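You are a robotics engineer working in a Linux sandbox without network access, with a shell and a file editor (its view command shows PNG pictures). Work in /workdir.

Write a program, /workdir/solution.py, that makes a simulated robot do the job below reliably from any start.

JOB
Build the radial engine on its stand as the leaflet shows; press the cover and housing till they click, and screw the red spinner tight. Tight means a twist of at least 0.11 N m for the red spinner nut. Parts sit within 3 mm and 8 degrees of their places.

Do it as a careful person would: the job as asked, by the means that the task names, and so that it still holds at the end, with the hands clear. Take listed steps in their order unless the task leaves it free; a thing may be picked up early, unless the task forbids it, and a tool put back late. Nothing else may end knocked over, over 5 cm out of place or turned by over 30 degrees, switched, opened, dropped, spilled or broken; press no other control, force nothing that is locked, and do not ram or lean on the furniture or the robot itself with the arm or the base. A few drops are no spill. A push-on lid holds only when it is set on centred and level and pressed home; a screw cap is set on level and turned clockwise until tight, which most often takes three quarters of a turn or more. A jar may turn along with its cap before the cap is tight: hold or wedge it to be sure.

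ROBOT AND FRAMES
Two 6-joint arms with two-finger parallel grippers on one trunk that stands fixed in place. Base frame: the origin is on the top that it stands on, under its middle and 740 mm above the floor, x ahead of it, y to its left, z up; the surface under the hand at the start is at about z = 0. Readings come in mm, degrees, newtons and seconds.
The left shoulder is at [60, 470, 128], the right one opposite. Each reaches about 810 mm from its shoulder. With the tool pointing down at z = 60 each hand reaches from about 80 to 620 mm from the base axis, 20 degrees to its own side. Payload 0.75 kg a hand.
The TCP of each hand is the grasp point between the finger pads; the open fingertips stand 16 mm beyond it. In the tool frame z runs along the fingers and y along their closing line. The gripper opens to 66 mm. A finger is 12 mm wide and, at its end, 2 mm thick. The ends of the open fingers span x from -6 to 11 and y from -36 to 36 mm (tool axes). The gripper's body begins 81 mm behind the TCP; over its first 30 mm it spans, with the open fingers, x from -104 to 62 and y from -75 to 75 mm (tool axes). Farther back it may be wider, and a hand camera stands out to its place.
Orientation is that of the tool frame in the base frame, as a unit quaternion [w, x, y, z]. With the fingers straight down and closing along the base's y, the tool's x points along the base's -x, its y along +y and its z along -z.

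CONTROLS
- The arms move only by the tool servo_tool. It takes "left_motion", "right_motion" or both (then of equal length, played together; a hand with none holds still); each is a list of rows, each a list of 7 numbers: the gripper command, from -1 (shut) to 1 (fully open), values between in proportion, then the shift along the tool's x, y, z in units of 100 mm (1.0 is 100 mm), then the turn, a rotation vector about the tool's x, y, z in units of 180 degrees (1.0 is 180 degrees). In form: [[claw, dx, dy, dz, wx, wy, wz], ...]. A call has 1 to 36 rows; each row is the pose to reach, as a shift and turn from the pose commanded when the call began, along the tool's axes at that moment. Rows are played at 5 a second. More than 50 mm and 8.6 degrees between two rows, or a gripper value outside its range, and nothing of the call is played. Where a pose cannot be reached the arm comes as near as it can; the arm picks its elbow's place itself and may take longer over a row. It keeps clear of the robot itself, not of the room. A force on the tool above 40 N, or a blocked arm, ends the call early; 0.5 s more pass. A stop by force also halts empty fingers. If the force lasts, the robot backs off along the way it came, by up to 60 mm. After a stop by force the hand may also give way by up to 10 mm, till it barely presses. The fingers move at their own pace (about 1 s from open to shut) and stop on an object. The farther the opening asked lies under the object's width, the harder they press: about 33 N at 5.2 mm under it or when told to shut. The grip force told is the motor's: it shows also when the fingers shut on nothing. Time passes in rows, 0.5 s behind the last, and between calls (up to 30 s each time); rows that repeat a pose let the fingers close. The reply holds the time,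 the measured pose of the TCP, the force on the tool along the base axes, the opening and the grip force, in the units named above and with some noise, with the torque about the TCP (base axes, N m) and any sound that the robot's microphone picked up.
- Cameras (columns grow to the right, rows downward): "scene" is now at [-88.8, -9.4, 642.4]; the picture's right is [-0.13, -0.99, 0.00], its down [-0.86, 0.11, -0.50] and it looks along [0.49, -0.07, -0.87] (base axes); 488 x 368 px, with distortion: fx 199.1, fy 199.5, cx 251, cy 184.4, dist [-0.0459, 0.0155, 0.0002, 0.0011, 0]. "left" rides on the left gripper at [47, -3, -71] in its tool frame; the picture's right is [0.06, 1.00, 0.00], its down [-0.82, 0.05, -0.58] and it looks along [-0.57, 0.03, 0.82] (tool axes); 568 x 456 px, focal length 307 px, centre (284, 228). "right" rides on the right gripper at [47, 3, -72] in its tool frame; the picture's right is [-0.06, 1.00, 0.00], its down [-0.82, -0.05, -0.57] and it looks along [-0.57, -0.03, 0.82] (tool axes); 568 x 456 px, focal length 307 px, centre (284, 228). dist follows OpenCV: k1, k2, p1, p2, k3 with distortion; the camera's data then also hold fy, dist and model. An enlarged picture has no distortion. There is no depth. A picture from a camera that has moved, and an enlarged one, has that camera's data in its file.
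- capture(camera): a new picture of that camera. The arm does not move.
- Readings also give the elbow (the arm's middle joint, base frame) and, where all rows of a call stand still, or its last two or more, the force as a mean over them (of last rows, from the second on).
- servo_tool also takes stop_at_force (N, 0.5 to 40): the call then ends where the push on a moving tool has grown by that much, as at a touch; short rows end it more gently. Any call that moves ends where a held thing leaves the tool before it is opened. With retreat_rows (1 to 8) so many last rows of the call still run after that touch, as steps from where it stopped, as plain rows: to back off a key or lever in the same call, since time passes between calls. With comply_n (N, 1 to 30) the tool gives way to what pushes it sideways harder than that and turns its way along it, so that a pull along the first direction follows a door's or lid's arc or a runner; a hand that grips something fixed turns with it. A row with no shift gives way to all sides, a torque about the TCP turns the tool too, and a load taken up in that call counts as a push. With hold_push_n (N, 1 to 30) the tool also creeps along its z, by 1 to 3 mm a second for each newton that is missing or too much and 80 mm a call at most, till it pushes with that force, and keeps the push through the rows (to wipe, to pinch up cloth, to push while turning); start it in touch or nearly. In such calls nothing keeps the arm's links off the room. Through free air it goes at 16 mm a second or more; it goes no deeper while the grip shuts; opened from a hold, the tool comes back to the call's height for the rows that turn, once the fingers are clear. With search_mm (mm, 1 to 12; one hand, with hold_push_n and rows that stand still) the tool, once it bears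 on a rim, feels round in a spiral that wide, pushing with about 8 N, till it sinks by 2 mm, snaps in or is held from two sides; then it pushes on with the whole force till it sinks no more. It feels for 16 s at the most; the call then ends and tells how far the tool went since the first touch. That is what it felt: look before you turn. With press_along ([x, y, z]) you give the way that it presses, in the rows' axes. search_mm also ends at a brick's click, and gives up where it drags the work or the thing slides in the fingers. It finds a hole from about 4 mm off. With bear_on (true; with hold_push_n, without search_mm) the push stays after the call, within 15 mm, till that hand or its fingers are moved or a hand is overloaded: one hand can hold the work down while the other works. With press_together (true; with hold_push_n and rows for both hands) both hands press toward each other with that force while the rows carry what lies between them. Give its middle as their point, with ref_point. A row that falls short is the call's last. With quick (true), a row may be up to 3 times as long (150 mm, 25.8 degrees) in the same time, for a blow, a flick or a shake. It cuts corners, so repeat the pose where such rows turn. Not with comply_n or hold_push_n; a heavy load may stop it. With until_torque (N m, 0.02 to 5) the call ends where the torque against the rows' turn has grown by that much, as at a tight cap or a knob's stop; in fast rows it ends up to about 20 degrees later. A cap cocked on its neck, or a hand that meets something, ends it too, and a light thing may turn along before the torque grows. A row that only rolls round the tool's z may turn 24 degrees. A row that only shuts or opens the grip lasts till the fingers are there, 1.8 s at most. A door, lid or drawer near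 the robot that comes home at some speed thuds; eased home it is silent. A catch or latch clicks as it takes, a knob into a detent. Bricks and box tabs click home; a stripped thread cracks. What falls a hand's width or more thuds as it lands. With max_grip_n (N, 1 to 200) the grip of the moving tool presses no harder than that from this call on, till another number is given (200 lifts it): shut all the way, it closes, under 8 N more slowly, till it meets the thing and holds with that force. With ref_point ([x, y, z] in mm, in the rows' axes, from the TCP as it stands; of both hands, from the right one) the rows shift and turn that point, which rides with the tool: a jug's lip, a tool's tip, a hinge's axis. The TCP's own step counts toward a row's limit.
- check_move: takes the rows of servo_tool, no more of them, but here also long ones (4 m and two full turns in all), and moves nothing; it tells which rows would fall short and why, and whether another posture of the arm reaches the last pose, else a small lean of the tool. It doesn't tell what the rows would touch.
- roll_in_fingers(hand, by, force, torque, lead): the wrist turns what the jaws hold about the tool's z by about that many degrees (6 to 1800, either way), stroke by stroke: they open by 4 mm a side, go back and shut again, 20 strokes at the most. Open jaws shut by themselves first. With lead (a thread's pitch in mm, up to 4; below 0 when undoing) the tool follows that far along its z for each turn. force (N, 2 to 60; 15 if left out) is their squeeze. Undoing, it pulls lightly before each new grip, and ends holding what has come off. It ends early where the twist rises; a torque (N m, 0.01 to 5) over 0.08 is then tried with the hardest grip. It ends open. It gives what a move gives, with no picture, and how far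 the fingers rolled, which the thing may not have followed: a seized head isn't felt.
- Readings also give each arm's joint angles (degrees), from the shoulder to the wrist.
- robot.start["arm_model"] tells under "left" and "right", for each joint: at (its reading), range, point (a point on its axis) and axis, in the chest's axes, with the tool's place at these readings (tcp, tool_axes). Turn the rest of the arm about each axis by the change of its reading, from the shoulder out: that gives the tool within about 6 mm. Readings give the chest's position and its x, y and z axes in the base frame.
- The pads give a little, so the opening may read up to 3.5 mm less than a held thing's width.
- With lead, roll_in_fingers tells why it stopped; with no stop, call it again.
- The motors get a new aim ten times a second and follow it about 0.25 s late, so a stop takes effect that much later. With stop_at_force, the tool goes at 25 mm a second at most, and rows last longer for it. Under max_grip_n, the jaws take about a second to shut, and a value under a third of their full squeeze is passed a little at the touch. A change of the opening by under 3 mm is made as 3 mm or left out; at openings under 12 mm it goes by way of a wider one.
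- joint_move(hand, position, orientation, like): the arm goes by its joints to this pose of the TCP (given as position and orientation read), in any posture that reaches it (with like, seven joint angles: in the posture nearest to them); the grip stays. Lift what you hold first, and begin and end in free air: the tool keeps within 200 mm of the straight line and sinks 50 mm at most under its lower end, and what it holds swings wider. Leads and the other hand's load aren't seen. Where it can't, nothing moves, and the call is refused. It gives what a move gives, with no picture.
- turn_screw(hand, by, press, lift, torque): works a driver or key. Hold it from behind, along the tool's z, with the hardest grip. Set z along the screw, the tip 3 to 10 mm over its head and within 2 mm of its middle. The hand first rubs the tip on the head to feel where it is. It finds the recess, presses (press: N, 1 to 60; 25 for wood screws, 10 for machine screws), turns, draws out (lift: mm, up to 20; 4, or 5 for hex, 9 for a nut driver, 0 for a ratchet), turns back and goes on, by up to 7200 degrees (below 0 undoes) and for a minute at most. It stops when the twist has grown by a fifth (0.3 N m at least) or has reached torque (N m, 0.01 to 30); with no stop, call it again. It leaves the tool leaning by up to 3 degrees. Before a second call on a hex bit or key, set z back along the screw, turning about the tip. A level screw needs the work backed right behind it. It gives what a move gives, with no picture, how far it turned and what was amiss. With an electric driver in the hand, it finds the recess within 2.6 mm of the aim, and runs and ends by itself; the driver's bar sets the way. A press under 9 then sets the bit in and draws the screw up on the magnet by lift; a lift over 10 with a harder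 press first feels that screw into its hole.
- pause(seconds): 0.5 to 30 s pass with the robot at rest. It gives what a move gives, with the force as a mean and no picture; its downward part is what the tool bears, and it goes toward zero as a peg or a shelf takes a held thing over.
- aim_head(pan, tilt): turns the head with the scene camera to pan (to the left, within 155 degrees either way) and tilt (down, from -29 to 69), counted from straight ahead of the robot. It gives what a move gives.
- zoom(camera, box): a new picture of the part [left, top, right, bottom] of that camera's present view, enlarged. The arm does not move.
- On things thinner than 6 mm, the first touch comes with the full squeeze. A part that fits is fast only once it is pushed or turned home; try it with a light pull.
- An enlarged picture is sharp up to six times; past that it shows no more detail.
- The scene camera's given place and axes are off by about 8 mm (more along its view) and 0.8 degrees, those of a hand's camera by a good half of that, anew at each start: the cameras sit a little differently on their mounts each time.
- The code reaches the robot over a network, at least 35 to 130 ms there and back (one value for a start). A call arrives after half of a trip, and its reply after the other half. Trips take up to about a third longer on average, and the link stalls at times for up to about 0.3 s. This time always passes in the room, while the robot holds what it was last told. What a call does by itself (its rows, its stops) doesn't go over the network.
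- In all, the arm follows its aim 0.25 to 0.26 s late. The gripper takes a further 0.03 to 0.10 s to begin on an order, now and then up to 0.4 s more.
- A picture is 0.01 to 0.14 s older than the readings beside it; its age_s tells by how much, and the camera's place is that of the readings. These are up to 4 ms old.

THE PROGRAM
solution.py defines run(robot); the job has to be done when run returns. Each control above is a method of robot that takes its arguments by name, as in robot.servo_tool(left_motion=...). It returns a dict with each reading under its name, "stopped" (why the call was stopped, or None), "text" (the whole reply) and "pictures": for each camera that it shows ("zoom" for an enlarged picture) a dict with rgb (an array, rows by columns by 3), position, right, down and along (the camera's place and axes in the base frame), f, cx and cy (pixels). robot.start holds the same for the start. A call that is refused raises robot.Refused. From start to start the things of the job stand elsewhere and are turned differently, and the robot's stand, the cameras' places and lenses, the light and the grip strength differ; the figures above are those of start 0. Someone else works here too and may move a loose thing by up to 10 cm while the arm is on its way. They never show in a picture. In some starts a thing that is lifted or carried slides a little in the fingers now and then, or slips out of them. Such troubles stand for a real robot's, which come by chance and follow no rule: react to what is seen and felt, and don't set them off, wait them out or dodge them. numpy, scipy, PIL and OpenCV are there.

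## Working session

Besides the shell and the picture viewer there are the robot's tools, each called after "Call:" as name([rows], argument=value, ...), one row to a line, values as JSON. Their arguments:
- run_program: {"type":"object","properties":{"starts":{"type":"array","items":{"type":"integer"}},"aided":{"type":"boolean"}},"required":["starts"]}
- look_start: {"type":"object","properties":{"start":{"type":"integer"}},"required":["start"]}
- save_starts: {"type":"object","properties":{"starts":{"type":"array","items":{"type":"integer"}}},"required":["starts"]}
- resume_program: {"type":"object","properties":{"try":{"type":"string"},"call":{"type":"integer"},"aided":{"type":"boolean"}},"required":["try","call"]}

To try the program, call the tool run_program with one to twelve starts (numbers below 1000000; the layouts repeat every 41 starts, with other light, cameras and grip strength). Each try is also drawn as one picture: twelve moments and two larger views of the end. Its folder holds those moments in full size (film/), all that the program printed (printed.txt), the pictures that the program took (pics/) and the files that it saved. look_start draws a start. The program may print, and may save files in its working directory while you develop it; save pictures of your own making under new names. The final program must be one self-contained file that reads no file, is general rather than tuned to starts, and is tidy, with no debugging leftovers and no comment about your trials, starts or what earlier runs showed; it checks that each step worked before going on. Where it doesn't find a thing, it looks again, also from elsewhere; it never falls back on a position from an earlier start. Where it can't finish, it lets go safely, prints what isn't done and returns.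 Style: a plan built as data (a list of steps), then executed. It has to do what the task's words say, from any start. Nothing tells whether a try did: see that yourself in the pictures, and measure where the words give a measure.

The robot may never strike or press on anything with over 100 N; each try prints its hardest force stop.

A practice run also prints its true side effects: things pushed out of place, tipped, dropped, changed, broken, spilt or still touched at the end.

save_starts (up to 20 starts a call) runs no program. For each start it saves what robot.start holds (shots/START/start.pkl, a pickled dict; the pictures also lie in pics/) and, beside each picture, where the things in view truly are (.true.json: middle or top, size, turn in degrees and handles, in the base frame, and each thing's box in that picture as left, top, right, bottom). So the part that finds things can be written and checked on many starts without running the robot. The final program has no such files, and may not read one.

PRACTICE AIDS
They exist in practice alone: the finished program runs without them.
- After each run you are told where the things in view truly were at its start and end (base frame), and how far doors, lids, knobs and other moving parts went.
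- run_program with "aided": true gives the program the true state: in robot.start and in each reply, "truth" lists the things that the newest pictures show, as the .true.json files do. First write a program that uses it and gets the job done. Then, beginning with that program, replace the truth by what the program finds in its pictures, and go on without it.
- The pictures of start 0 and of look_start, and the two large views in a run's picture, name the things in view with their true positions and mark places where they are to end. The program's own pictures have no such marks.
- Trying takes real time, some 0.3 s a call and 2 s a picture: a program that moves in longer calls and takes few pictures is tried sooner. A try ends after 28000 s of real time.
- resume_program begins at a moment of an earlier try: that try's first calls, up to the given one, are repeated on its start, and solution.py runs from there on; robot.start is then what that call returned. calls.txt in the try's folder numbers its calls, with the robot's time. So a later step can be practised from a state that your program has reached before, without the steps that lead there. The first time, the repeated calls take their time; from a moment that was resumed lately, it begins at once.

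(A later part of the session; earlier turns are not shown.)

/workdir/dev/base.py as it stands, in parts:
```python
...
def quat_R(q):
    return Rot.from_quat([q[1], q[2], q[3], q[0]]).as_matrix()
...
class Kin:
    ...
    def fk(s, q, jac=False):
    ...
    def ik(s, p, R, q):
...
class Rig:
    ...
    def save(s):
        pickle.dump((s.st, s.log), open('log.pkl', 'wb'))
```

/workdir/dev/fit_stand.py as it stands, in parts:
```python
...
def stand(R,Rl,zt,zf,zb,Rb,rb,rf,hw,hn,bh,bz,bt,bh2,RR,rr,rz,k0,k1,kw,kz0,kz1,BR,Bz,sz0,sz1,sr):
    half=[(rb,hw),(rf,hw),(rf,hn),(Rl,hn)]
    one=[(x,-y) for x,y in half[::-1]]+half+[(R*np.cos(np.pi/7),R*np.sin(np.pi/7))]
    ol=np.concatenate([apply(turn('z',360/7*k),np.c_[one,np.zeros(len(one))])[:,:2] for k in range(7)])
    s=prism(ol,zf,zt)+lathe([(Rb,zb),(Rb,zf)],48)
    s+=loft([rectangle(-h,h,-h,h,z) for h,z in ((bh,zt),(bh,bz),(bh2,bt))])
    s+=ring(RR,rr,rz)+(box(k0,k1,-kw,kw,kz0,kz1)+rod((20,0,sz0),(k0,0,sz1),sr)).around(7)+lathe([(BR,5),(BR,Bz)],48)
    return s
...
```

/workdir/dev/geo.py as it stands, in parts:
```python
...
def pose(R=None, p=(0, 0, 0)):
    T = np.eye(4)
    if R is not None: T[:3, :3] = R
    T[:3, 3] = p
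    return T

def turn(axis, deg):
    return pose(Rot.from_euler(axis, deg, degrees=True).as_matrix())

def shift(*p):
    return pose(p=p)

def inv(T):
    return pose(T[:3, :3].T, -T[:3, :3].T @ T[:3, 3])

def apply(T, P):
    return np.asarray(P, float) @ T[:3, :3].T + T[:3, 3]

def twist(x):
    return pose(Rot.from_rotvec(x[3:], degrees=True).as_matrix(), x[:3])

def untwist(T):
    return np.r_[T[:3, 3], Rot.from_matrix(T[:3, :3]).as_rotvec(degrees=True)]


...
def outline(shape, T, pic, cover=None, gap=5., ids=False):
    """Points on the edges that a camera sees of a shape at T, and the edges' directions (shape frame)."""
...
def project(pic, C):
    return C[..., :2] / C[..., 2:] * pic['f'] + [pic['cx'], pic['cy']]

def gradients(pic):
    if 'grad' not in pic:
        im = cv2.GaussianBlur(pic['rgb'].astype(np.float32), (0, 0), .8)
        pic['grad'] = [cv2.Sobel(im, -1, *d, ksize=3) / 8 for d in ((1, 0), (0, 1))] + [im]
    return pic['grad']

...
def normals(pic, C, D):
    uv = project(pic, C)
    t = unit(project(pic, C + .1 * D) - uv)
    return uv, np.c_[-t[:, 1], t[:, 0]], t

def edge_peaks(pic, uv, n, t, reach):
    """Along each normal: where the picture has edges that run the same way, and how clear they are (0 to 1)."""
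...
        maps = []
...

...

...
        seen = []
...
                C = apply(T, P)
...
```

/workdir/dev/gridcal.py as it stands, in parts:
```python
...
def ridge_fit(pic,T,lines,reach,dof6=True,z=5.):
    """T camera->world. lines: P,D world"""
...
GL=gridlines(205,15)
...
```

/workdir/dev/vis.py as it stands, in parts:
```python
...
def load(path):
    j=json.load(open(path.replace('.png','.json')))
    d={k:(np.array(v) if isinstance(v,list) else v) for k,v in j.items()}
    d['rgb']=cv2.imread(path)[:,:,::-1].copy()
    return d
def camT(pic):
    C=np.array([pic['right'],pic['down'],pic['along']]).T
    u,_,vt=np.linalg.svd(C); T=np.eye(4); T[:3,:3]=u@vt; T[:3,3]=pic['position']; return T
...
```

```bash
cd /workdir; ls dev runs; cat >> dev/geo.py <<'E'

def edge_maps(pic, blur):
    """For eight directions, how much of an edge of that direction lies near each pixel."""
    key = ('maps', blur)
    if key not in pic:
        gx, gy, im = gradients(pic)
        xx, yy, xy = (gx * gx).sum(2), (gy * gy).sum(2), (gx * gy).sum(2)
        power = xx + yy
        clear = power / (power + (2 + .04 * im.mean(2)) ** 2)
        c, s = clear * (xx - yy) / (power + 1e-6), clear * 2 * xy / (power + 1e-6)
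        maps = []
        for a in np.arange(8) * np.pi / 4:
            m = np.clip((c * np.cos(a) + s * np.sin(a) - .5 * clear) * 2, 0, 1).astype(np.float32)
            near = cv2.GaussianBlur(cv2.dilate(m, np.ones((blur, blur))), (0, 0), .5 * blur)
            maps.append(near - .5 * cv2.blur(near, (6 * blur + 9,) * 2))
        pic[key] = maps
    return pic[key]

def slide(pic, shape, T, radius, cover=None, blur=3, gap=4.):
    """Slides the shape's outline over the picture; gives the best match's score and pose."""
    P, D = outline(shape, T, pic, cover, gap)
    if len(P) < 12: return -1., T
    uv, n, _ = normals(pic, apply(T, P), D @ T[:3, :3].T)
    r = int(radius)
    key = ('padded', blur, r)
    if key not in pic: pic[key] = [np.pad(m, r) for m in edge_maps(pic, blur)]
    way = np.round(np.arctan2(n[:, 1], n[:, 0]) * 8 / np.pi).astype(int) % 8
    score = sum(pic[key][k][v:v + 2 * r + 1, u:u + 2 * r + 1] for k, (u, v) in zip(way, uv.astype(int))) / len(P)
    dv, du = np.array(np.unravel_index(score.argmax(), score.shape)) - r
    mid = apply(T, P.mean(0))
    R = Rot.align_vectors([mid + np.array([du, dv, 0]) * mid[2] / pic['f']], [mid])[0].as_matrix()
    return float(score.max()), pose(R) @ T

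def refine(pics, shape, T, reaches, cover=None, spread=(20, 20, 20, 10, 10, 10), prior=None):
    """Fits the pose T (shape to camera) to the pictures' edges; gives it and the share of the outline that is met."""
    prior = T if prior is None else prior
    W = np.diag(1 / np.square(np.array(spread, float)))
    for reach in reaches:
        seen = []
        for pic in pics:
            P, D = outline(shape, T, pic, cover)
            if len(P) < 3: continue
            r = max(2, int(reach * np.sqrt(pic['f'] / pics[0]['f'])))
            uv, n, t = normals(pic, apply(T, P), D @ T[:3, :3].T)
            seen.append((pic, P, uv, n, r, *edge_peaks(pic, uv, n, t, r)))
        if not seen: return T, 0.
        for step in range(5):
            H, g, met = W.copy(), -W @ untwist(inv(prior) @ T), []
            for pic, P, uv, n, r, where, clear in seen:
                C = apply(T, P)
                miss = where - ((project(pic, C) - uv) * n).sum(1)[:, None]
                sigma = max(.7, r * .6 * .7 ** step)
                w = clear * np.exp(-.5 * (miss / sigma) ** 2)
                met.append((clear * (np.abs(miss) < 1.2)).max(1))
                w /= w.sum(1, keepdims=True) + .3
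                d = np.c_[n, -(n * C[:, :2]).sum(1) / C[:, 2]] * pic['f'] / C[:, 2:] @ T[:3, :3]
                J = np.c_[d, np.radians(np.cross(P, d))] / (1 + sigma)
                H += J.T @ (J * w.sum(1)[:, None])
                g += J.T @ (w * miss).sum(1) / (1 + sigma)
            T = T @ twist(np.linalg.solve(H, g))
    return T, float(np.concatenate(met).mean())
E
cat > dev/an5.py <<'E'
from bundle import *
from fit_stand import stand
import time
par=pickle.load(open('dev/stand.pkl','rb'))[0]; S=stand(**par); O=shift(370.3,15.1,0)
np.set_printoptions(precision=2,suppress=True,linewidth=200)
from base import Kin,quat_R
run=sys.argv[1]
st,log=pickle.load(open(run+'/log.pkl','rb')); K=Kin(st,'left')
out=[]; corr=None
for (mt,m),(pt,p) in zip(log[::2],log[1::2]):
    pic=p['pictures']['left']; Tc=camT(pic)
    if mt[1]=='rand': out.append((mt,m,pic,None)); continue
    t0=time.time()
    if corr is None:
        s,T=slide(pic,S,inv(Tc)@O,50); T,q=refine([pic],S,T,[8,5,3,2])
    else: T,q=refine([pic],S,corr@inv(Tc)@O,[5,3,2])
    corr=T@inv(O)@Tc
    W,res,n=ridge_fit(pic,O@inv(T),GL,[2,2])
    out.append((mt,m,pic,O@inv(T)))
    rd=pose(quat_R(m['left_orientation']),m['left_position']); true=O@inv(T)@inv(Tc)@rd; cmd=pose(mt[3],mt[2])
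    if mt[1]=='start': r0,t0_,c0=rd,true,cmd; print('err',untwist(inv(rd)@true))
    F=turn('z',-55)[:3,:3]
    def d(a,b): return np.r_[(a[:3,3]-b[:3,3])@F,Rot.from_matrix(a[:3,:3]@b[:3,:3].T).as_rotvec(degrees=True)@F]
    print(f'{mt[1]:5s}',d(cmd,c0),d(rd,r0),d(true,t0_),np.array(m['left_contact_force'])@F,round(q,2),np.array(m['left_joint angles'])[[0,1,3,4,5,6]])
pickle.dump(out,open(run+'/poses.pkl','wb'))
E
python3 dev/an5.py runs/006_start4
```

```text
dev:
base.py
bundle.py
cal003.py
cams003.pkl
cyl.pkl
e1.py
e2.py
e3.py
e4.py
e5.py
fit_cyl.py
fit_rest.py
fit_stand.py
geo.py
gridcal.py
mont.py
stand.pkl
vis.py

runs:
002_start0
003_start0
004_start0
004_start1
005_start10
006_start4
006_start5
err [-4.8  -1.    4.88 -0.73 -2.43  1.05]
start [0. 0. 0. 0. 0. 0.] [0. 0. 0. 0. 0. 0.] [0. 0. 0. 0. 0. 0.] [2.36 0.06 3.7 ] 0.34 [56.6 29.7 67.3 -0.5 82.6  6.8]
rad   [1. 0. 0. 0. 0. 0.] [-0.28 -0.05 -2.2   0.08  0.31  0.  ] [ 2.54 -2.75 -4.42  2.33  2.68 -0.12] [-6.17  0.78 -0.3 ] 0.66 [56.6 30.  67.3 -0.5 82.7  6.8]
rad   [2. 0. 0. 0. 0. 0.] [-0.47  0.2  -3.3   0.03  0.41  0.  ] [ 2.61 -2.49 -5.61  2.24  2.76 -0.14] [-8.83 -0.41 -1.1 ] 0.66 [56.6 30.1 67.3 -0.5 82.7  6.8]
rad   [3. 0. 0. 0. 0. 0.] [-0.83  0.21 -5.3   0.05  0.82  0.  ] [ 2.08 -2.59 -7.5   2.25  3.19 -0.14] [-12.94   0.52  -3.3 ] 0.65 [56.6 30.4 67.2 -0.5 82.9  6.8]
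rad   [4. 0. 0. 0. 0. 0.] [-0.69  0.24 -5.3   0.05  0.82  0.  ] [ 2.19 -2.6  -7.53  2.26  3.18 -0.12] [-13.49   0.78  -2.5 ] 0.66 [56.6 30.4 67.2 -0.5 82.9  6.8]
rad   [5. 0. 0. 0. 0. 0.] [ 0.88 -0.13 -5.1   0.05  0.82  0.  ] [ 3.83 -2.65 -7.39  2.28  3.21 -0.1 ] [-13.56   0.34  -2.3 ] 0.66 [56.6 30.7 66.6 -0.5 83.2  6.8]
rad   [4. 0. 0. 0. 0. 0.] [ 0.88 -0.13 -5.1   0.05  0.82  0.  ] [ 3.83 -2.69 -7.39  2.31  3.21 -0.1 ] [-12.92   0.38  -2.4 ] 0.66 [56.6 30.7 66.6 -0.5 83.2  6.8]
rad   [3. 0. 0. 0. 0. 0.] [ 0.88 -0.13 -5.1   0.05  0.82  0.  ] [ 3.84 -2.63 -7.36  2.28  3.22 -0.1 ] [-4.   -1.35 -0.3 ] 0.66 [56.6 30.7 66.6 -0.5 83.2  6.7]
rad   [2. 0. 0. 0. 0. 0.] [ 1.52 -0.09 -5.1   0.01  0.67  0.  ] [ 4.42 -2.67 -7.45  2.19  3.07 -0.14] [ 3.02 -0.04  0.9 ] 0.66 [56.6 30.7 66.6 -0.5 83.   6.7]
rad   [1. 0. 0. 0. 0. 0.] [ 1.03  0.25 -6.4   0.11  0.73  0.  ] [ 3.85 -2.47 -8.81  2.31  3.1  -0.13] [7.67 0.49 2.  ] 0.64 [56.6 30.7 66.9 -0.5 82.9  6.7]
rad   [0. 0. 0. 0. 0. 0.] [-0.86 -0.01 -9.5   0.08  1.24  0.01] [  1.72  -2.71 -11.78   2.29   3.57  -0.15] [ 9.03 -0.71  1.  ] 0.63 [56.6 30.7 67.5 -0.5 82.7  6.7]
rad   [-1. -0.  0.  0.  0.  0.] [ -1.74   0.12 -11.     0.02   1.34   0.01] [  1.04  -2.58 -13.14   2.24   3.67  -0.18] [13.87 -0.07  1.  ] 0.63 [56.6 30.7 67.7 -0.5 82.5  6.7]
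rad   [-2. -0.  0.  0.  0.  0.] [ -2.47   0.14 -12.4   -0.04   1.44   0.01] [  0.2   -2.33 -14.87   2.2    3.77  -0.15] [14.84  0.1   0.7 ] 0.62 [56.6 30.7 68.1 -0.5 82.4  6.7]
rad   [-0. -0.  0.  0.  0.  0.] [ -2.74   0.09 -12.4    0.16   1.55   0.01] [ -0.09  -2.39 -14.96   2.41   3.83  -0.14] [ 3.27 -0.21 -2.2 ] 0.62 [56.6 30.7 68.1 -0.5 82.4  6.7]
tan   [-0.  1.  0.  0.  0.  0.] [ -3.1    0.1  -12.4    0.1    1.65   0.01] [ -0.54  -2.28 -14.73   2.34   3.97  -0.16] [-1.25 -0.22 -3.9 ] 0.63 [56.6 30.7 68.1 -0.5 82.5  6.7]
tan   [-0.  2.  0.  0.  0.  0.] [ -3.1    0.1  -12.4    0.1    1.65   0.01] [ -0.55  -2.29 -14.73   2.36   3.96  -0.17] [-1.87 -0.4  -4.  ] 0.62 [56.6 30.7 68.1 -0.5 82.5  6.7]
tan   [0. 3. 0. 0. 0. 0.] [ -3.1    0.1  -12.4    0.1    1.65  -0.1 ] [ -0.61  -2.3  -14.73   2.37   3.96  -0.27] [-2.15 -0.81 -1.9 ] 0.62 [56.6 30.7 68.1 -0.5 82.5  6.6]
tan   [0. 4. 0. 0. 0. 0.] [ -3.22   1.16 -12.5    0.1    1.65  -0.25] [ -0.65  -1.73 -15.14   2.36   3.97  -0.42] [-2.04 -0.65 -3.6 ] 0.63 [56.5 30.7 68.1 -0.5 82.6  6.5]
tan   [0. 5. 0. 0. 0. 0.] [ -3.17   2.1  -12.6    0.1    1.65  -0.25] [ -0.49  -0.62 -14.93   2.37   3.98  -0.41] [-0.21 -1.69 -3.  ] 0.63 [56.3 30.7 68.1 -0.5 82.6  6.3]
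tan   [0. 4. 0. 0. 0. 0.] [ -3.17   2.1  -12.6    0.1    1.65  -0.25] [ -0.49  -0.6  -14.94   2.35   3.98  -0.43] [-0.85 -0.87 -2.1 ] 0.62 [56.3 30.7 68.1 -0.5 82.6  6.3]
tan   [0. 3. 0. 0. 0. 0.] [ -3.25   2.16 -12.5    0.05   1.75  -0.25] [ -0.63  -0.56 -14.88   2.32   4.08  -0.42] [-5.32 -0.79 -3.  ] 0.63 [56.3 30.7 68.1 -0.5 82.6  6.3]
tan   [-0.  2.  0.  0.  0.  0.] [ -3.25   2.16 -12.5    0.05   1.75  -0.25] [ -0.62  -0.55 -14.87   2.31   4.09  -0.42] [-0.54  0.62 -1.9 ] 0.63 [56.3 30.7 68.1 -0.5 82.6  6.3]
tan   [-0.  1.  0.  0.  0.  0.] [ -3.25   2.16 -12.5    0.05   1.75  -0.25] [ -0.62  -0.52 -14.88   2.29   4.08  -0.42] [-0.43  0.79 -3.7 ] 0.62 [56.3 30.7 68.1 -0.5 82.6  6.3]
tan   [-0. -0.  0.  0.  0.  0.] [ -3.25   2.16 -12.5    0.05   1.75  -0.25] [ -0.62  -0.53 -14.9    2.31   4.07  -0.42] [-1.23 -0.36 -3.2 ] 0.63 [56.3 30.7 68.1 -0.5 82.6  6.3]
tan   [-0. -1.  0.  0.  0.  0.] [ -3.25   2.16 -12.5    0.05   1.75  -0.1 ] [ -0.63  -0.51 -14.86   2.31   4.07  -0.27] [-3.83  0.98 -4.  ] 0.62 [56.3 30.7 68.1 -0.5 82.6  6.5]
tan   [-0. -2.  0.  0.  0.  0.] [ -3.48   1.83 -12.2    0.05   1.75  -0.1 ] [ -0.95  -0.61 -14.77   2.26   4.09  -0.28] [-0.29  0.81 -3.7 ] 0.62 [56.4 30.7 68.1 -0.5 82.7  6.6]
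tan   [-0. -0.  0.  0.  0.  0.] [ -3.56   1.88 -12.2    0.05   1.75  -0.1 ] [ -1.12  -0.55 -14.72   2.26   4.07  -0.28] [-3.23  0.8  -3.6 ] 0.62 [56.4 30.7 68.1 -0.5 82.7  6.6]
z     [-0. -0.  1.  0.  0.  0.] [ -3.48   1.83 -11.8    0.05   1.75  -0.1 ] [ -1.11  -0.64 -14.31   2.27   4.06  -0.27] [-4.31 -0.4  -4.5 ] 0.62 [56.4 30.7 68.  -0.5 82.8  6.6]
z     [-0. -0.  2.  0.  0.  0.] [ -3.48   1.83 -11.8    0.05   1.75  -0.1 ] [ -1.08  -0.64 -14.27   2.27   4.1   -0.27] [-1.18  0.58 -3.8 ] 0.63 [56.4 30.7 68.  -0.5 82.8  6.6]
z     [-0. -0.  3.  0.  0.  0.] [ -3.32   1.71 -10.8    0.15   1.81  -0.1 ] [ -0.61  -0.78 -13.36   2.39   4.15  -0.23] [-4.15  0.71 -4.  ] 0.63 [56.4 30.7 67.7 -0.5 83.1  6.6]
z     [-0. -0.  4.  0.  0.  0.] [-3.34  1.85 -9.4   0.15  1.81 -0.1 ] [ -0.76  -0.43 -11.73   2.37   4.16  -0.22] [-4.99  0.2  -4.5 ] 0.63 [56.4 30.7 67.5 -0.5 83.3  6.6]
z     [-0. -0.  5.  0.  0.  0.] [-3.34  1.85 -9.4   0.15  1.81 -0.1 ] [ -0.74  -0.45 -11.7    2.38   4.18  -0.21] [-0.01 -0.36 -3.4 ] 0.63 [56.4 30.7 67.5 -0.5 83.3  6.6]
z     [-0. -0.  4.  0.  0.  0.] [-3.2   1.88 -9.4   0.15  1.81 -0.1 ] [ -0.56  -0.39 -11.67   2.41   4.16  -0.23] [ 4.1  -0.07 -2.1 ] 0.63 [56.4 30.7 67.5 -0.5 83.3  6.6]
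z     [-0. -0.  3.  0.  0.  0.] [-3.2   1.88 -9.4   0.15  1.81 -0.1 ] [ -0.57  -0.39 -11.66   2.39   4.17  -0.2 ] [ 0.95 -0.91 -3.5 ] 0.64 [56.4 30.7 67.5 -0.5 83.3  6.6]
z     [-0. -0.  2.  0.  0.  0.] [-2.42  1.94 -9.4   0.1   1.65 -0.1 ] [  0.37  -0.38 -11.72   2.37   4.01  -0.21] [-0.07  0.42 -2.3 ] 0.63 [56.4 30.7 67.5 -0.5 83.1  6.6]
z     [-0. -0.  1.  0.  0.  0.] [-1.74  1.7  -9.3   0.02  1.34 -0.1 ] [  1.03  -0.87 -11.63   2.22   3.69  -0.26] [ 3.38 -0.05  0.  ] 0.63 [56.4 30.7 67.5 -0.5 82.9  6.6]
z     [-0. -0.  0.  0.  0.  0.] [-1.29  1.64 -9.3   0.08  1.24 -0.1 ] [  1.39  -0.85 -11.62   2.26   3.55  -0.27] [ 2.42 -1.08  0.  ] 0.63 [56.4 30.7 67.5 -0.5 82.7  6.6]
z     [-0. -0. -1.  0.  0.  0.] [-0.6   1.76 -9.4   0.04  1.08 -0.1 ] [  2.12  -0.92 -11.77   2.3    3.44  -0.24] [ 7.45 -0.7   1.4 ] 0.64 [56.4 30.7 67.5 -0.5 82.5  6.6]
z     [-0. -0. -2.  0.  0.  0.] [-0.16  1.7  -9.4   0.09  0.98 -0.1 ] [  2.62  -0.99 -11.78   2.36   3.35  -0.26] [7.08 0.17 1.5 ] 0.64 [56.4 30.7 67.5 -0.5 82.4  6.6]
z     [-0. -0.  0.  0.  0.  0.] [-1.1   1.75 -9.5   0.04  1.08 -0.1 ] [  1.7   -0.71 -11.75   2.24   3.43  -0.28] [ 1.78  0.1  -1.6 ] 0.65 [56.4 30.7 67.5 -0.5 82.6  6.6]
roll  [-0. -0.  0.  1.  0.  0.] [-0.75  2.24 -9.4   1.02  0.99  0.01] [  2.31  -0.41 -11.8    3.21   3.32  -0.12] [9.4  0.87 0.9 ] 0.64 [56.7 30.7 67.5 -1.4 82.6  7. ]
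roll  [-0. -0.  0.  2.  0.  0.] [-1.78  2.34 -9.    2.28  1.32  0.12] [  1.23   0.14 -11.14   4.49   3.59  -0.03] [-0.98  0.69 -1.5 ] 0.65 [57.2 30.7 67.5 -2.7 82.9  7.8]
roll  [-0. -0.  0.  3.  0.  0.] [-1.74  2.92 -8.9   3.11  1.27 -0.29] [  1.32   0.49 -10.75   5.32   3.49  -0.39] [-1.54  0.59 -2.2 ] 0.64 [57.5 30.7 67.5 -3.6 82.9  7.8]
roll  [-0. -0.  0.  2.  0. -0.] [-1.68  0.57 -9.1   2.44  1.28 -0.14] [  1.21  -2.04 -11.19   4.66   3.51  -0.21] [ 2.7   0.19 -0.3 ] 0.64 [57.5 30.7 67.5 -2.9 82.9  7.8]
roll  [-0. -0.  0.  1. -0. -0.] [-1.91 -0.98 -9.1   1.14  1.46 -0.25] [  0.94  -3.44 -11.26   3.38   3.76  -0.38] [ 1.91 -0.24 -0.1 ] 0.64 [57.1 30.7 67.5 -1.6 82.9  7.2]
roll  [-0. -0.  0. -0. -0. -0.] [-1.67 -1.52 -9.2   0.38  1.41 -0.4 ] [  1.    -4.21 -11.42   2.58   3.77  -0.54] [-4.04 -0.71 -2.3 ] 0.64 [56.9 30.7 67.5 -0.8 82.8  6.8]
roll  [-0. -0.  0. -1. -0. -0.] [-1.79 -2.04 -9.5  -0.9   1.33 -0.15] [  0.94  -4.95 -11.88   1.3    3.7   -0.31] [ 2.63 -0.25 -1.3 ] 0.63 [56.4 30.7 67.5  0.4 82.9  6.3]
roll  [-0. -0.  0. -2. -0. -0.] [-1.59 -1.57 -9.4  -1.73  1.38 -0.26] [  1.    -4.45 -11.83   0.5    3.76  -0.44] [6.22 0.16 0.1 ] 0.62 [56.1 30.7 67.5  1.2 82.8  5.9]
roll  [-0. -0.  0. -0. -0.  0.] [-1.05  2.69 -9.3  -0.02  1.18 -0.25] [  1.68  -0.02 -11.8    2.18   3.52  -0.39] [ 8.21 -0.13  1.2 ] 0.64 [56.2 30.7 67.5 -0.4 82.7  6.3]
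pitch [-0. -0.  0.  0.  1.  0.] [-3.18  2.96 -5.1  -0.07  1.95 -0.1 ] [-0.52  0.35 -7.4   2.21  4.33 -0.18] [-13.05   0.71  -3.7 ] 0.64 [56.2 30.7 66.7 -0.5 84.3  6.3]
pitch [-0. -0.  0.  0.  2.  0.] [-3.46  2.55 -4.7  -0.02  2.77 -0.14] [-0.85 -0.02 -7.24  2.26  5.21 -0.18] [-14.    0.4  -3. ] 0.65 [56.3 31.2 65.7 -0.5 85.5  6.4]
pitch [-0. -0.  0.  0.  3.  0.] [-3.58  2.38 -4.7   0.13  3.66 -0.14] [-1.28 -0.15 -7.4   2.41  6.07 -0.1 ] [-13.96   0.99  -2.5 ] 0.65 [56.3 31.9 64.6 -0.5 86.9  6.4]
pitch [-0. -0.  0.  0.  2. -0.] [-1.07  2.83 -4.6   0.12  2.99  0.01] [ 1.53  0.38 -7.05  2.38  5.37  0.04] [2.86 0.07 1.7 ] 0.65 [56.3 31.9 64.6 -0.6 86.1  6.5]
pitch [-0. -0.  0.  0.  1.  0.] [ -0.3    2.53 -12.7    0.16   2.47   0.01] [  2.4   -0.15 -15.07   2.42   4.83  -0.08] [11.77  0.42 -0.2 ] 0.62 [56.3 31.9 66.1 -0.6 84.2  6.6]
pitch [-0. -0.  0.  0. -0. -0.] [ -0.68   1.82 -12.2   -0.05   1.69   0.01] [  1.94  -0.67 -14.72   2.19   4.05  -0.13] [14.33 -0.63  0.6 ] 0.63 [56.3 31.3 67.  -0.4 83.1  6.6]
pitch [-0. -0.  0. -0. -1. -0.] [ -0.25   2.25 -12.     0.01   0.67   0.11] [  2.5   -0.45 -14.36   2.24   3.    -0.07] [15.24  0.32  0.9 ] 0.62 [56.3 30.6 68.1 -0.5 81.7  6.6]
pitch [-0. -0.  0. -0. -2. -0.] [ -0.3    2.53 -11.4    0.02  -0.26  -0.  ] [  2.57  -0.1  -13.74   2.21   2.07  -0.24] [14.34  0.09  0.6 ] 0.63 [56.3 29.8 69.5 -0.6 80.2  6.5]
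pitch [-0. -0.  0.  0. -0. -0.] [-4.05  2.59 -4.9   0.15  0.88  0.  ] [-1.19 -0.   -7.01  2.36  3.24 -0.13] [-12.08   0.89  -2.8 ] 0.65 [56.3 29.7 68.2 -0.6 82.7  6.6]
yaw   [-0. -0.  0.  0. -0.  1.] [-2.79  2.81 -4.6   0.21  0.78  0.88] [ 0.27  0.43 -6.86  2.43  3.13  0.73] [-3.33  0.13  0.1 ] 0.65 [56.3 29.8 68.1 -0.6 82.5  7.5]
yaw   [-0. -0.  0.  0. -0.  2.] [-2.74  2.89 -4.6   0.16  0.62  1.64] [ 0.26  0.33 -6.78  2.37  2.92  1.52] [-5.04  0.48 -1.1 ] 0.65 [56.3 29.8 68.1 -0.7 82.5  8.3]
yaw   [-0. -0.  0.  0. -0.  3.] [-3.56  2.25 -4.3   0.13  1.13  2.77] [-0.32  0.13 -6.36  2.28  3.42  2.64] [-12.84   0.32  -3.9 ] 0.66 [56.3 29.9 67.8 -0.5 83.1  9.3]
yaw   [-0. -0.  0.  0. -0.  2.] [-2.83  2.23 -4.3   0.09  0.97  2.16] [ 0.31 -0.12 -6.71  2.29  3.28  2.05] [-9.27 -0.34 -2.  ] 0.66 [56.3 29.9 67.8 -0.5 82.8  8.7]
yaw   [-0. -0.  0.  0. -0.  1.] [-2.69  2.61 -4.1   0.15  0.88  1.39] [ 0.36  0.32 -6.25  2.34  3.22  1.27] [-12.95   0.16  -3.3 ] 0.65 [56.3 30.  67.6 -0.6 83.   8. ]
yaw   [-0. -0.  0.  0. -0. -0.] [-2.69  2.61 -4.1   0.25  0.94  0.41] [ 0.04  0.24 -6.37  2.44  3.29  0.28] [-6.29  0.25 -0.2 ] 0.65 [56.3 30.  67.6 -0.7 83.   7. ]
yaw   [-0. -0.  0.  0. -0. -1.] [-0.96  1.77 -4.4  -0.03  0.51 -0.77] [ 1.77 -0.79 -6.76  2.24  2.92 -0.91] [-1.07  0.39  0.1 ] 0.65 [56.3 30.  67.7 -0.5 82.5  5.9]
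yaw   [-0. -0.  0.  0. -0. -2.] [-1.21  1.58 -4.4   0.02  0.68 -2.15] [ 1.72 -1.3  -6.77  2.27  3.15 -2.26] [-1.84  1.9   1.1 ] 0.64 [56.3 30.  67.7 -0.5 82.6  4.4]
yaw   [-0. -0.  0.  0. -0. -0.] [-1.41  1.47 -4.4  -0.09  0.61 -0.25] [ 1.43 -1.11 -6.53  2.12  3.04 -0.4 ] [-6.28 -0.24 -0.4 ] 0.64 [56.3 30.  67.7 -0.4 82.6  6.4]
numpy/_core/fromnumeric.py:3860: RuntimeWarning: Mean of empty slice.
  return _methods._mean(a, axis=axis, dtype=dtype,
numpy/_core/_methods.py:144: RuntimeWarning: invalid value encountered in scalar divide
  ret = ret.dtype.type(ret / rcount)
```

```bash
cd /workdir; cat > dev/an5b.py <<'E'
import sys; sys.path.insert(0,'dev')
from base import *
from PIL import Image, ImageDraw
np.set_printoptions(precision=2,suppress=True,linewidth=200)
W=Image.new('RGB',(6*310,2*310),'white'); d=ImageDraw.Draw(W)
for row,run in enumerate(sys.argv[1:]):
    st,log=pickle.load(open(run+'/log.pkl','rb')); K=Kin(st,'left')
    E=[];Tq=[];Q=[]
    for (mt,m) in log[::2]:
        q=np.array(m['left_joint angles'])[[0,1,3,4,5,6]]
        qm=K.ik(np.array(m['left_position']),quat_R(m['left_orientation']),q)
        qc=K.ik(mt[2],mt[3],q)
        J=K.fk(q,True)[2]; J[:3]/=1000
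        tau=J.T@np.r_[m['left_contact_force'],m['left_moment']]
        E.append(qc-qm);Tq.append(tau);Q.append(q)
        if mt[1]=='rand' and row==0: print(q,qc-qm,tau)
    E=np.array(E);Tq=np.array(Tq)
    for j in range(6):
        k,c=np.polyfit(E[:,j],Tq[:,j],1)
        print(j,'range',E[:,j].min().round(2),E[:,j].max().round(2),'kp',round(k*57.3,1),'zero at',round(-c/k,2),'tau',Tq[:,j].min().round(2),Tq[:,j].max().round(2))
        x0,y0=j*310+155,row*310+155; sx=140/max(abs(E[:,j])); sy=140/max(abs(Tq[:,j]))
        d.line([x0-150,y0,x0+150,y0],fill='gray'); d.line([x0,y0-150,x0,y0+150],fill='gray')
        for i,(e,t) in enumerate(zip(E[:,j],Tq[:,j])): d.ellipse([x0+e*sx-2,y0-t*sy-2,x0+e*sx+2,y0-t*sy+2],fill='blue' if i<67 else 'red')
        d.text((x0-150,y0-150),f'{max(abs(E[:,j])):.2f} deg {max(abs(Tq[:,j])):.2f} Nm',fill='black')
W.save('m.png')
E
python3 dev/an5b.py runs/006_start4 runs/006_start5
```

```text
[ 33.6  -7.2 123.8  -5.4  59.8 120.4] [-0.41 -0.36  0.17  0.08 -0.05 -0.06] [ 0.45 -0.09 -2.57  0.11 -1.5  -0.07]
[ 31.9  -4.8 119.1  11.3  69.6 -35.6] [ 0.34  0.29 -0.66  0.16  0.28 -0.3 ] [-0.09  0.23  2.61 -0.24  1.4   0.11]
[ 62.   11.6  91.7 -11.7  86.1 -51.8] [ 0.14 -0.19 -0.29  0.25  0.05 -0.51] [-0.46  0.81  2.99  0.24  1.53  0.07]
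[ 38.1  16.4  88.4 -12.1  88.2 -78. ] [-0.35  0.12 -0.51  0.06  0.08 -0.76] [-0.31  0.49  2.84  0.33  1.71  0.11]
[47.9 21.7 79.5 11.5 85.4 79.7] [ 0.04 -1.29  0.57  0.38 -0.36  0.07] [-0.48 -0.19 -3.32  0.04 -2.37 -0.09]
[48.9 19.1 79.4 -0.4 90.1  2.4] [ 0.23 -1.1   0.34  0.32 -0.11 -0.48] [ 0.15 -0.32 -3.36  0.14 -2.3   0.1 ]
[ 33.4 -16.7 125.   12.6  66.9  63.8] [ 0.08 -0.67  0.44  0.2   0.08  0.53] [-0.04 -0.25 -2.27  0.18 -1.22 -0.1 ]
[ 57.6  19.5  77.8   3.6  93.3 115.9] [ 0.11 -0.1  -0.2   0.52  0.27 -0.18] [ 0.34  0.61  3.06  0.1   1.91 -0.07]
[63.  23.2 75.3 -8.7 90.6 79.6] [ 0.16 -0.25  0.18  0.44 -0.33 -0.54] [-0.45  0.03  1.23  0.02  1.05  0.1 ]
[ 52.3 -10.8 117.3  -9.4  67.7 144. ] [-0.35 -0.27 -0.17  0.33  0.28  0.1 ] [ 0.36  0.05 -2.4  -0.04 -1.49 -0.06]
[ 42.8  -7.8 114.2  -3.6  70.3 174.8] [-20.38   5.46  -4.03  14.76  -3.52  76.61] [-0.09  0.63  2.5  -0.06  1.22 -0.08]
[ 44.5 -10.1 117.3  -4.8  69.2 175.1] [  2.98  39.05 -54.93   9.27  24.28  82.02] [-0.18 -0.38 -2.62 -0.27 -1.37 -0.08]
[ 44.4 -10.1 117.3  -4.4  69.3 175.1] [   7.1     5.53   -0.72    0.69    2.36 -104.82] [ 0.27 -0.06 -1.7   0.07 -1.22  0.05]
[ 44.3 -39.3 135.9 -17.6  73.4  63. ] [ -12.44   43.77  -36.78   25.67   -1.65 -131.  ] [ 0.26 -0.35 -1.69  0.08 -0.65  0.12]
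[ 12.1 -15.7 123.   -5.5  73.4 -52.1] [ 35.95  39.66 -43.28  -5.51   3.59 -75.82] [-0.16  0.62  2.62  0.23  1.15  0.11]
[ 17.7 -12.1 116.9  -8.7  69.8  59.4] [ 34.23  31.   -31.57   4.33   3.   -80.14] [-0.48  0.72  2.73 -0.04  1.46 -0.04]
[ 57.9 -32.8 134.1 -14.2  72.7  83.2] [ -27.32   28.43  -23.37   18.48    0.34 -144.24] [ 0.09 -0.28 -1.93 -0.38 -1.14 -0.13]
[ 27.1  -4.9 110.2  -0.4  65.5  33.3] [ 31.01  17.14 -13.48   2.49  11.37 -81.78] [-0.15  0.68  3.09 -0.04  1.6   0.08]
[ 35.4 -53.1 143.1  -3.5  69.4 175.3] [  -9.8    66.26  -54.95   11.99   19.26 -122.58] [-0.11 -0.49 -1.88 -0.21 -0.95 -0.01]
[ 40.2 -27.4 140.4 -24.3  56.2 112.6] [  -4.24   33.25  -30.54   37.95    0.79 -136.04] [-0.55  0.61  2.73  0.55  1.35  0.2 ]
[ 47.2 -18.8 129.9 -11.9  72.7 175.2] [ -4.71  14.99 -12.19   0.45  -8.49 -97.23] [-0.03  0.6   2.42  0.12  0.96 -0.14]
[ 39.1 -22.4 131.  -14.4  67.8 175.1] [ -1.94  33.59 -32.22  22.44  -8.99 -88.02] [ 0.65 -0.55 -2.56  0.16 -1.14  0.02]
[ 39.1 -22.2 131.2 -13.5  67.2 175.1] [  7.01  22.44 -16.6   29.16  -6.41 -84.29] [-0.19  0.17  1.04 -0.18  0.71 -0.13]
[ 28.3 -22.6 125.   -8.5  99.1   3.9] [ 14.93  29.33 -23.71  -2.16 -18.32 -65.72] [-0.2   0.41  0.65 -0.   -0.4   0.09]
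[ 69.9 -32.9 130.3 -10.   98.4  57.7] [ -36.51   11.9    -3.76   10.9   -29.22 -116.9 ] [-0.19 -0.34 -1.07 -0.56 -0.33 -0.09]
[ 43.1 -11.2 127.7 -20.6  87.2  75.7] [ 12.07  12.72 -10.68   3.25 -30.22 -64.48] [-0.37  0.38  2.    0.34  1.02 -0.1 ]
0 range -36.51 35.95 kp -0.3 zero at -9.99 tau -0.83 0.74
1 range -1.61 66.26 kp -0.9 zero at 38.97 tau -1.72 2.2
2 range -54.95 0.99 kp 0.8 zero at -42.0 tau -3.9 4.13
3 range -5.51 37.95 kp -0.0 zero at 41.45 tau -0.56 0.55
4 range -30.22 24.28 kp -0.5 zero at 13.26 tau -2.95 2.69
5 range -144.24 82.02 kp -0.0 zero at 12.93 tau -0.14 0.2
0 range -37.97 36.83 kp -0.2 zero at -12.43 tau -0.97 0.65
1 range -1.73 66.28 kp -0.6 zero at 40.43 tau -1.76 2.15
2 range -54.77 1.17 kp 0.1 zero at -4.49 tau -3.88 3.9
3 range -5.98 37.2 kp -0.9 zero at -0.55 tau -1.43 0.38
4 range -32.19 24.14 kp -0.5 zero at -24.14 tau -2.87 2.45
5 range -143.32 84.14 kp 0.1 zero at 20.88 tau -0.8 0.15
```

View /workdir/m.png

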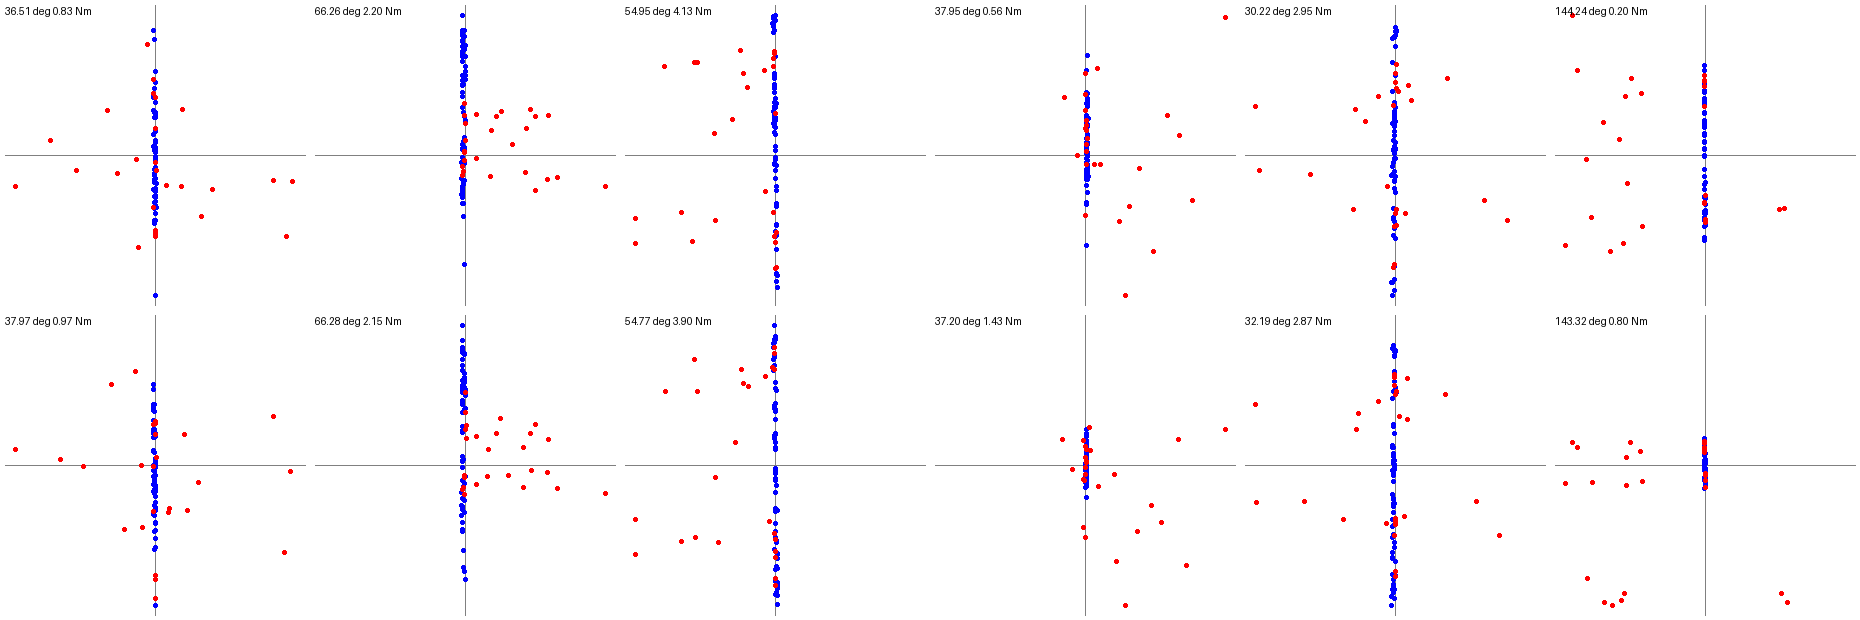

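```bash
cd /workdir; sed -i "s/for (mt,m) in log\[::2\]:/for (mt,m) in log[::2][:77]:/; s/if mt\[1\]=='rand' and row==0: print(q,qc-qm,tau)/if row==1 and len(E)<45: print(mt[1],qc,qm,qc-qm)/" dev/an5b.py; python3 dev/an5b.py runs/006_start4 runs/006_start5
```

```text
0 range -0.47 0.34 kp -30.6 zero at -0.08 tau -0.83 0.74
1 range -1.61 0.29 kp 7.3 zero at -5.74 tau -1.72 2.2
2 range -0.95 0.99 kp -248.7 zero at 0.12 tau -3.9 4.13
3 range 0.06 0.89 kp -6.6 zero at 0.8 tau -0.36 0.4
4 range -0.75 0.28 kp 130.1 zero at -0.18 tau -2.95 2.69
5 range -0.76 0.53 kp -13.7 zero at -0.19 tau -0.12 0.13
start [56.49 29.72 67.81  0.01 82.51  6.45] [56.95 29.68 67.03 -0.33 83.01  7.05] [-0.47  0.05  0.78  0.34 -0.51 -0.6 ]
rad [56.48 29.95 67.43  0.01 82.66  6.45] [56.97 29.9  67.13 -0.41 83.    6.92] [-0.48  0.05  0.3   0.41 -0.34 -0.48]
rad [56.48 30.18 67.05  0.01 82.81  6.44] [56.97 30.07 67.27 -0.38 82.95  6.92] [-0.49  0.1  -0.21  0.39 -0.13 -0.48]
rad [56.48 30.4  66.67  0.01 82.97  6.44] [56.92 30.48 66.79 -0.32 83.11  6.86] [-0.44 -0.08 -0.12  0.33 -0.14 -0.43]
rad [56.47 30.63 66.29  0.01 83.12  6.44] [56.94 30.75 66.3  -0.36 83.49  6.89] [-0.47 -0.12 -0.01  0.36 -0.37 -0.46]
rad [56.47 30.85 65.91  0.01 83.28  6.43] [56.96 30.99 65.85 -0.36 83.7   6.9 ] [-0.48 -0.14  0.06  0.36 -0.42 -0.47]
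rad [56.48 30.63 66.29  0.01 83.12  6.44] [56.96 30.99 65.85 -0.36 83.7   6.9 ] [-0.48 -0.37  0.44  0.36 -0.58 -0.47]
rad [56.48 30.4  66.68  0.01 82.97  6.44] [56.89 30.93 65.89 -0.38 83.46  6.84] [-0.41 -0.53  0.78  0.39 -0.49 -0.4 ]
rad [56.48 30.17 67.06  0.01 82.81  6.44] [56.87 31.01 66.06 -0.36 83.47  6.82] [-0.39 -0.83  1.    0.36 -0.66 -0.37]
rad [56.49 29.95 67.44  0.   82.66  6.45] [56.88 30.93 66.6  -0.4  83.17  6.83] [-0.39 -0.98  0.84  0.4  -0.52 -0.39]
rad [56.49 29.72 67.82  0.   82.5   6.45] [56.83 30.95 66.85 -0.37 83.15  6.79] [-0.35 -1.23  0.96  0.38 -0.65 -0.34]
rad [56.49 29.5  68.2   0.   82.35  6.45] [56.84 30.89 67.28 -0.37 82.78  6.79] [-0.35 -1.4   0.92  0.38 -0.43 -0.34]
rad [56.49 29.29 68.54  0.01 82.22  6.45] [56.85 30.81 67.62 -0.35 82.78  6.8 ] [-0.35 -1.52  0.92  0.36 -0.57 -0.35]
rad [56.49 29.73 67.8   0.01 82.51  6.45] [56.83 30.79 67.64 -0.29 82.87  6.78] [-0.35 -1.06  0.15  0.3  -0.36 -0.33]
tan [56.37 29.73 67.81  0.01 82.51  6.33] [56.77 30.71 67.74 -0.29 82.85  6.71] [-0.39 -0.98  0.06  0.3  -0.34 -0.38]
tan [56.26 29.72 67.81  0.01 82.51  6.22] [56.72 30.71 67.74 -0.29 82.85  6.67] [-0.47 -0.99  0.07  0.3  -0.34 -0.46]
tan [56.14 29.72 67.82  0.01 82.5   6.1 ] [56.64 30.77 67.66 -0.35 82.78  6.6 ] [-0.5  -1.05  0.16  0.36 -0.27 -0.5 ]
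tan [56.03 29.71 67.83  0.01 82.5   5.99] [56.43 30.72 67.73 -0.36 82.76  6.39] [-0.41 -1.    0.1   0.37 -0.26 -0.4 ]
tan [55.91 29.71 67.84  0.01 82.5   5.87] [56.34 30.73 67.71 -0.36 82.77  6.3 ] [-0.43 -1.02  0.13  0.37 -0.27 -0.43]
tan [56.03 29.71 67.83  0.01 82.5   5.99] [56.33 30.74 67.69 -0.3  82.87  6.27] [-0.3  -1.03  0.14  0.31 -0.37 -0.29]
tan [56.14 29.72 67.82  0.01 82.5   6.1 ] [56.32 30.69 67.76 -0.3  82.86  6.27] [-0.18 -0.97  0.07  0.31 -0.35 -0.17]
tan [56.26 29.72 67.81  0.01 82.51  6.22] [56.32 30.69 67.76 -0.3  82.86  6.27] [-0.07 -0.97  0.06  0.31 -0.35 -0.05]
tan [56.37 29.73 67.81  0.01 82.51  6.33] [56.32 30.69 67.76 -0.3  82.86  6.27] [ 0.05 -0.96  0.05  0.31 -0.35  0.06]
tan [56.49 29.73 67.8   0.01 82.51  6.45] [56.32 30.71 67.66 -0.3  82.93  6.27] [ 0.17 -0.98  0.13  0.31 -0.41  0.18]
tan [56.6  29.74 67.79  0.01 82.52  6.56] [56.34 30.71 67.67 -0.3  82.92  6.29] [ 0.26 -0.97  0.11  0.31 -0.41  0.27]
tan [56.72 29.74 67.78  0.01 82.52  6.68] [56.48 30.79 67.53 -0.3  82.98  6.43] [ 0.23 -1.05  0.25  0.31 -0.46  0.25]
tan [56.49 29.73 67.8   0.01 82.51  6.45] [56.48 30.79 67.53 -0.3  82.98  6.43] [ 0.   -1.06  0.27  0.31 -0.47  0.02]
z [56.49 29.7  67.65  0.01 82.69  6.45] [56.53 30.78 67.55 -0.39 83.03  6.49] [-0.04 -1.07  0.1   0.4  -0.35 -0.04]
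z [56.49 29.67 67.51  0.01 82.86  6.45] [56.53 30.78 67.55 -0.39 83.03  6.49] [-0.04 -1.1  -0.05  0.4  -0.17 -0.04]
z [56.49 29.65 67.36  0.01 83.03  6.45] [56.47 30.73 67.47 -0.33 83.25  6.42] [ 0.01 -1.09 -0.11  0.34 -0.22  0.02]
z [56.49 29.62 67.22  0.01 83.21  6.45] [56.5  30.8  67.37 -0.37 83.45  6.45] [-0.01 -1.18 -0.16  0.38 -0.24 -0.  ]
z [56.49 29.59 67.07  0.01 83.38  6.45] [56.57 30.8  67.23 -0.47 83.65  6.53] [-0.08 -1.21 -0.16  0.48 -0.27 -0.09]
z [56.49 29.62 67.22  0.01 83.21  6.45] [56.53 30.68 67.12 -0.39 83.56  6.48] [-0.04 -1.06  0.09  0.4  -0.35 -0.04]
z [56.49 29.65 67.36  0.01 83.03  6.45] [56.52 30.69 67.1  -0.39 83.57  6.47] [-0.03 -1.05  0.26  0.4  -0.54 -0.03]
z [56.49 29.66 67.53  0.01 82.85  6.45] [56.5  30.73 67.03 -0.36 83.44  6.45] [-0.02 -1.07  0.49  0.36 -0.59 -0.01]
z [56.49 29.69 67.67  0.01 82.68  6.44] [56.5  30.8  67.02 -0.38 83.12  6.46] [-0.02 -1.11  0.65  0.39 -0.45 -0.01]
z [56.49 29.72 67.81  0.01 82.51  6.45] [56.51 30.82 66.99 -0.38 83.14  6.46] [-0.02 -1.1   0.82  0.39 -0.63 -0.02]
z [56.49 29.75 67.96  0.01 82.34  6.44] [56.51 30.72 67.54 -0.38 82.68  6.47] [-0.02 -0.97  0.41  0.39 -0.35 -0.02]
z [56.49 29.78 68.09  0.01 82.16  6.45] [56.51 30.78 67.5  -0.38 82.67  6.47] [-0.03 -1.    0.59  0.39 -0.5  -0.02]
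z [56.49 29.72 67.82  0.01 82.5   6.44] [56.51 30.78 67.5  -0.38 82.67  6.47] [-0.03 -1.06  0.32  0.39 -0.16 -0.03]
roll [56.89 29.74 67.78 -1.   82.55  6.98] [56.69 30.74 67.6  -1.21 82.58  6.92] [ 0.19 -0.99  0.18  0.21 -0.03  0.06]
roll [57.29 29.77 67.75 -2.   82.61  7.51] [57.17 30.79 67.55 -2.26 82.87  7.49] [ 0.11 -1.01  0.2   0.26 -0.26  0.02]
roll [57.69 29.81 67.71 -3.01 82.67  8.04] [57.54 30.71 67.67 -3.37 82.6   8.02] [ 0.14 -0.89  0.04  0.36  0.07  0.02]
roll [57.29 29.77 67.75 -2.01 82.6   7.51] [57.5  30.74 67.57 -2.57 82.83  8.01] [-0.21 -0.97  0.18  0.56 -0.23 -0.5 ]
0 range -0.53 0.49 kp -36.5 zero at -0.17 tau -0.97 0.56
1 range -1.73 0.64 kp 13.3 zero at -2.52 tau -1.76 2.15
2 range -0.96 1.17 kp -248.8 zero at 0.18 tau -3.88 3.9
3 range -0.38 0.56 kp 4.9 zero at 0.04 tau -0.33 0.36
4 range -0.91 0.44 kp 105.5 zero at -0.12 tau -2.87 2.45
5 range -0.73 0.74 kp -13.4 zero at -0.05 tau -0.13 0.15
```

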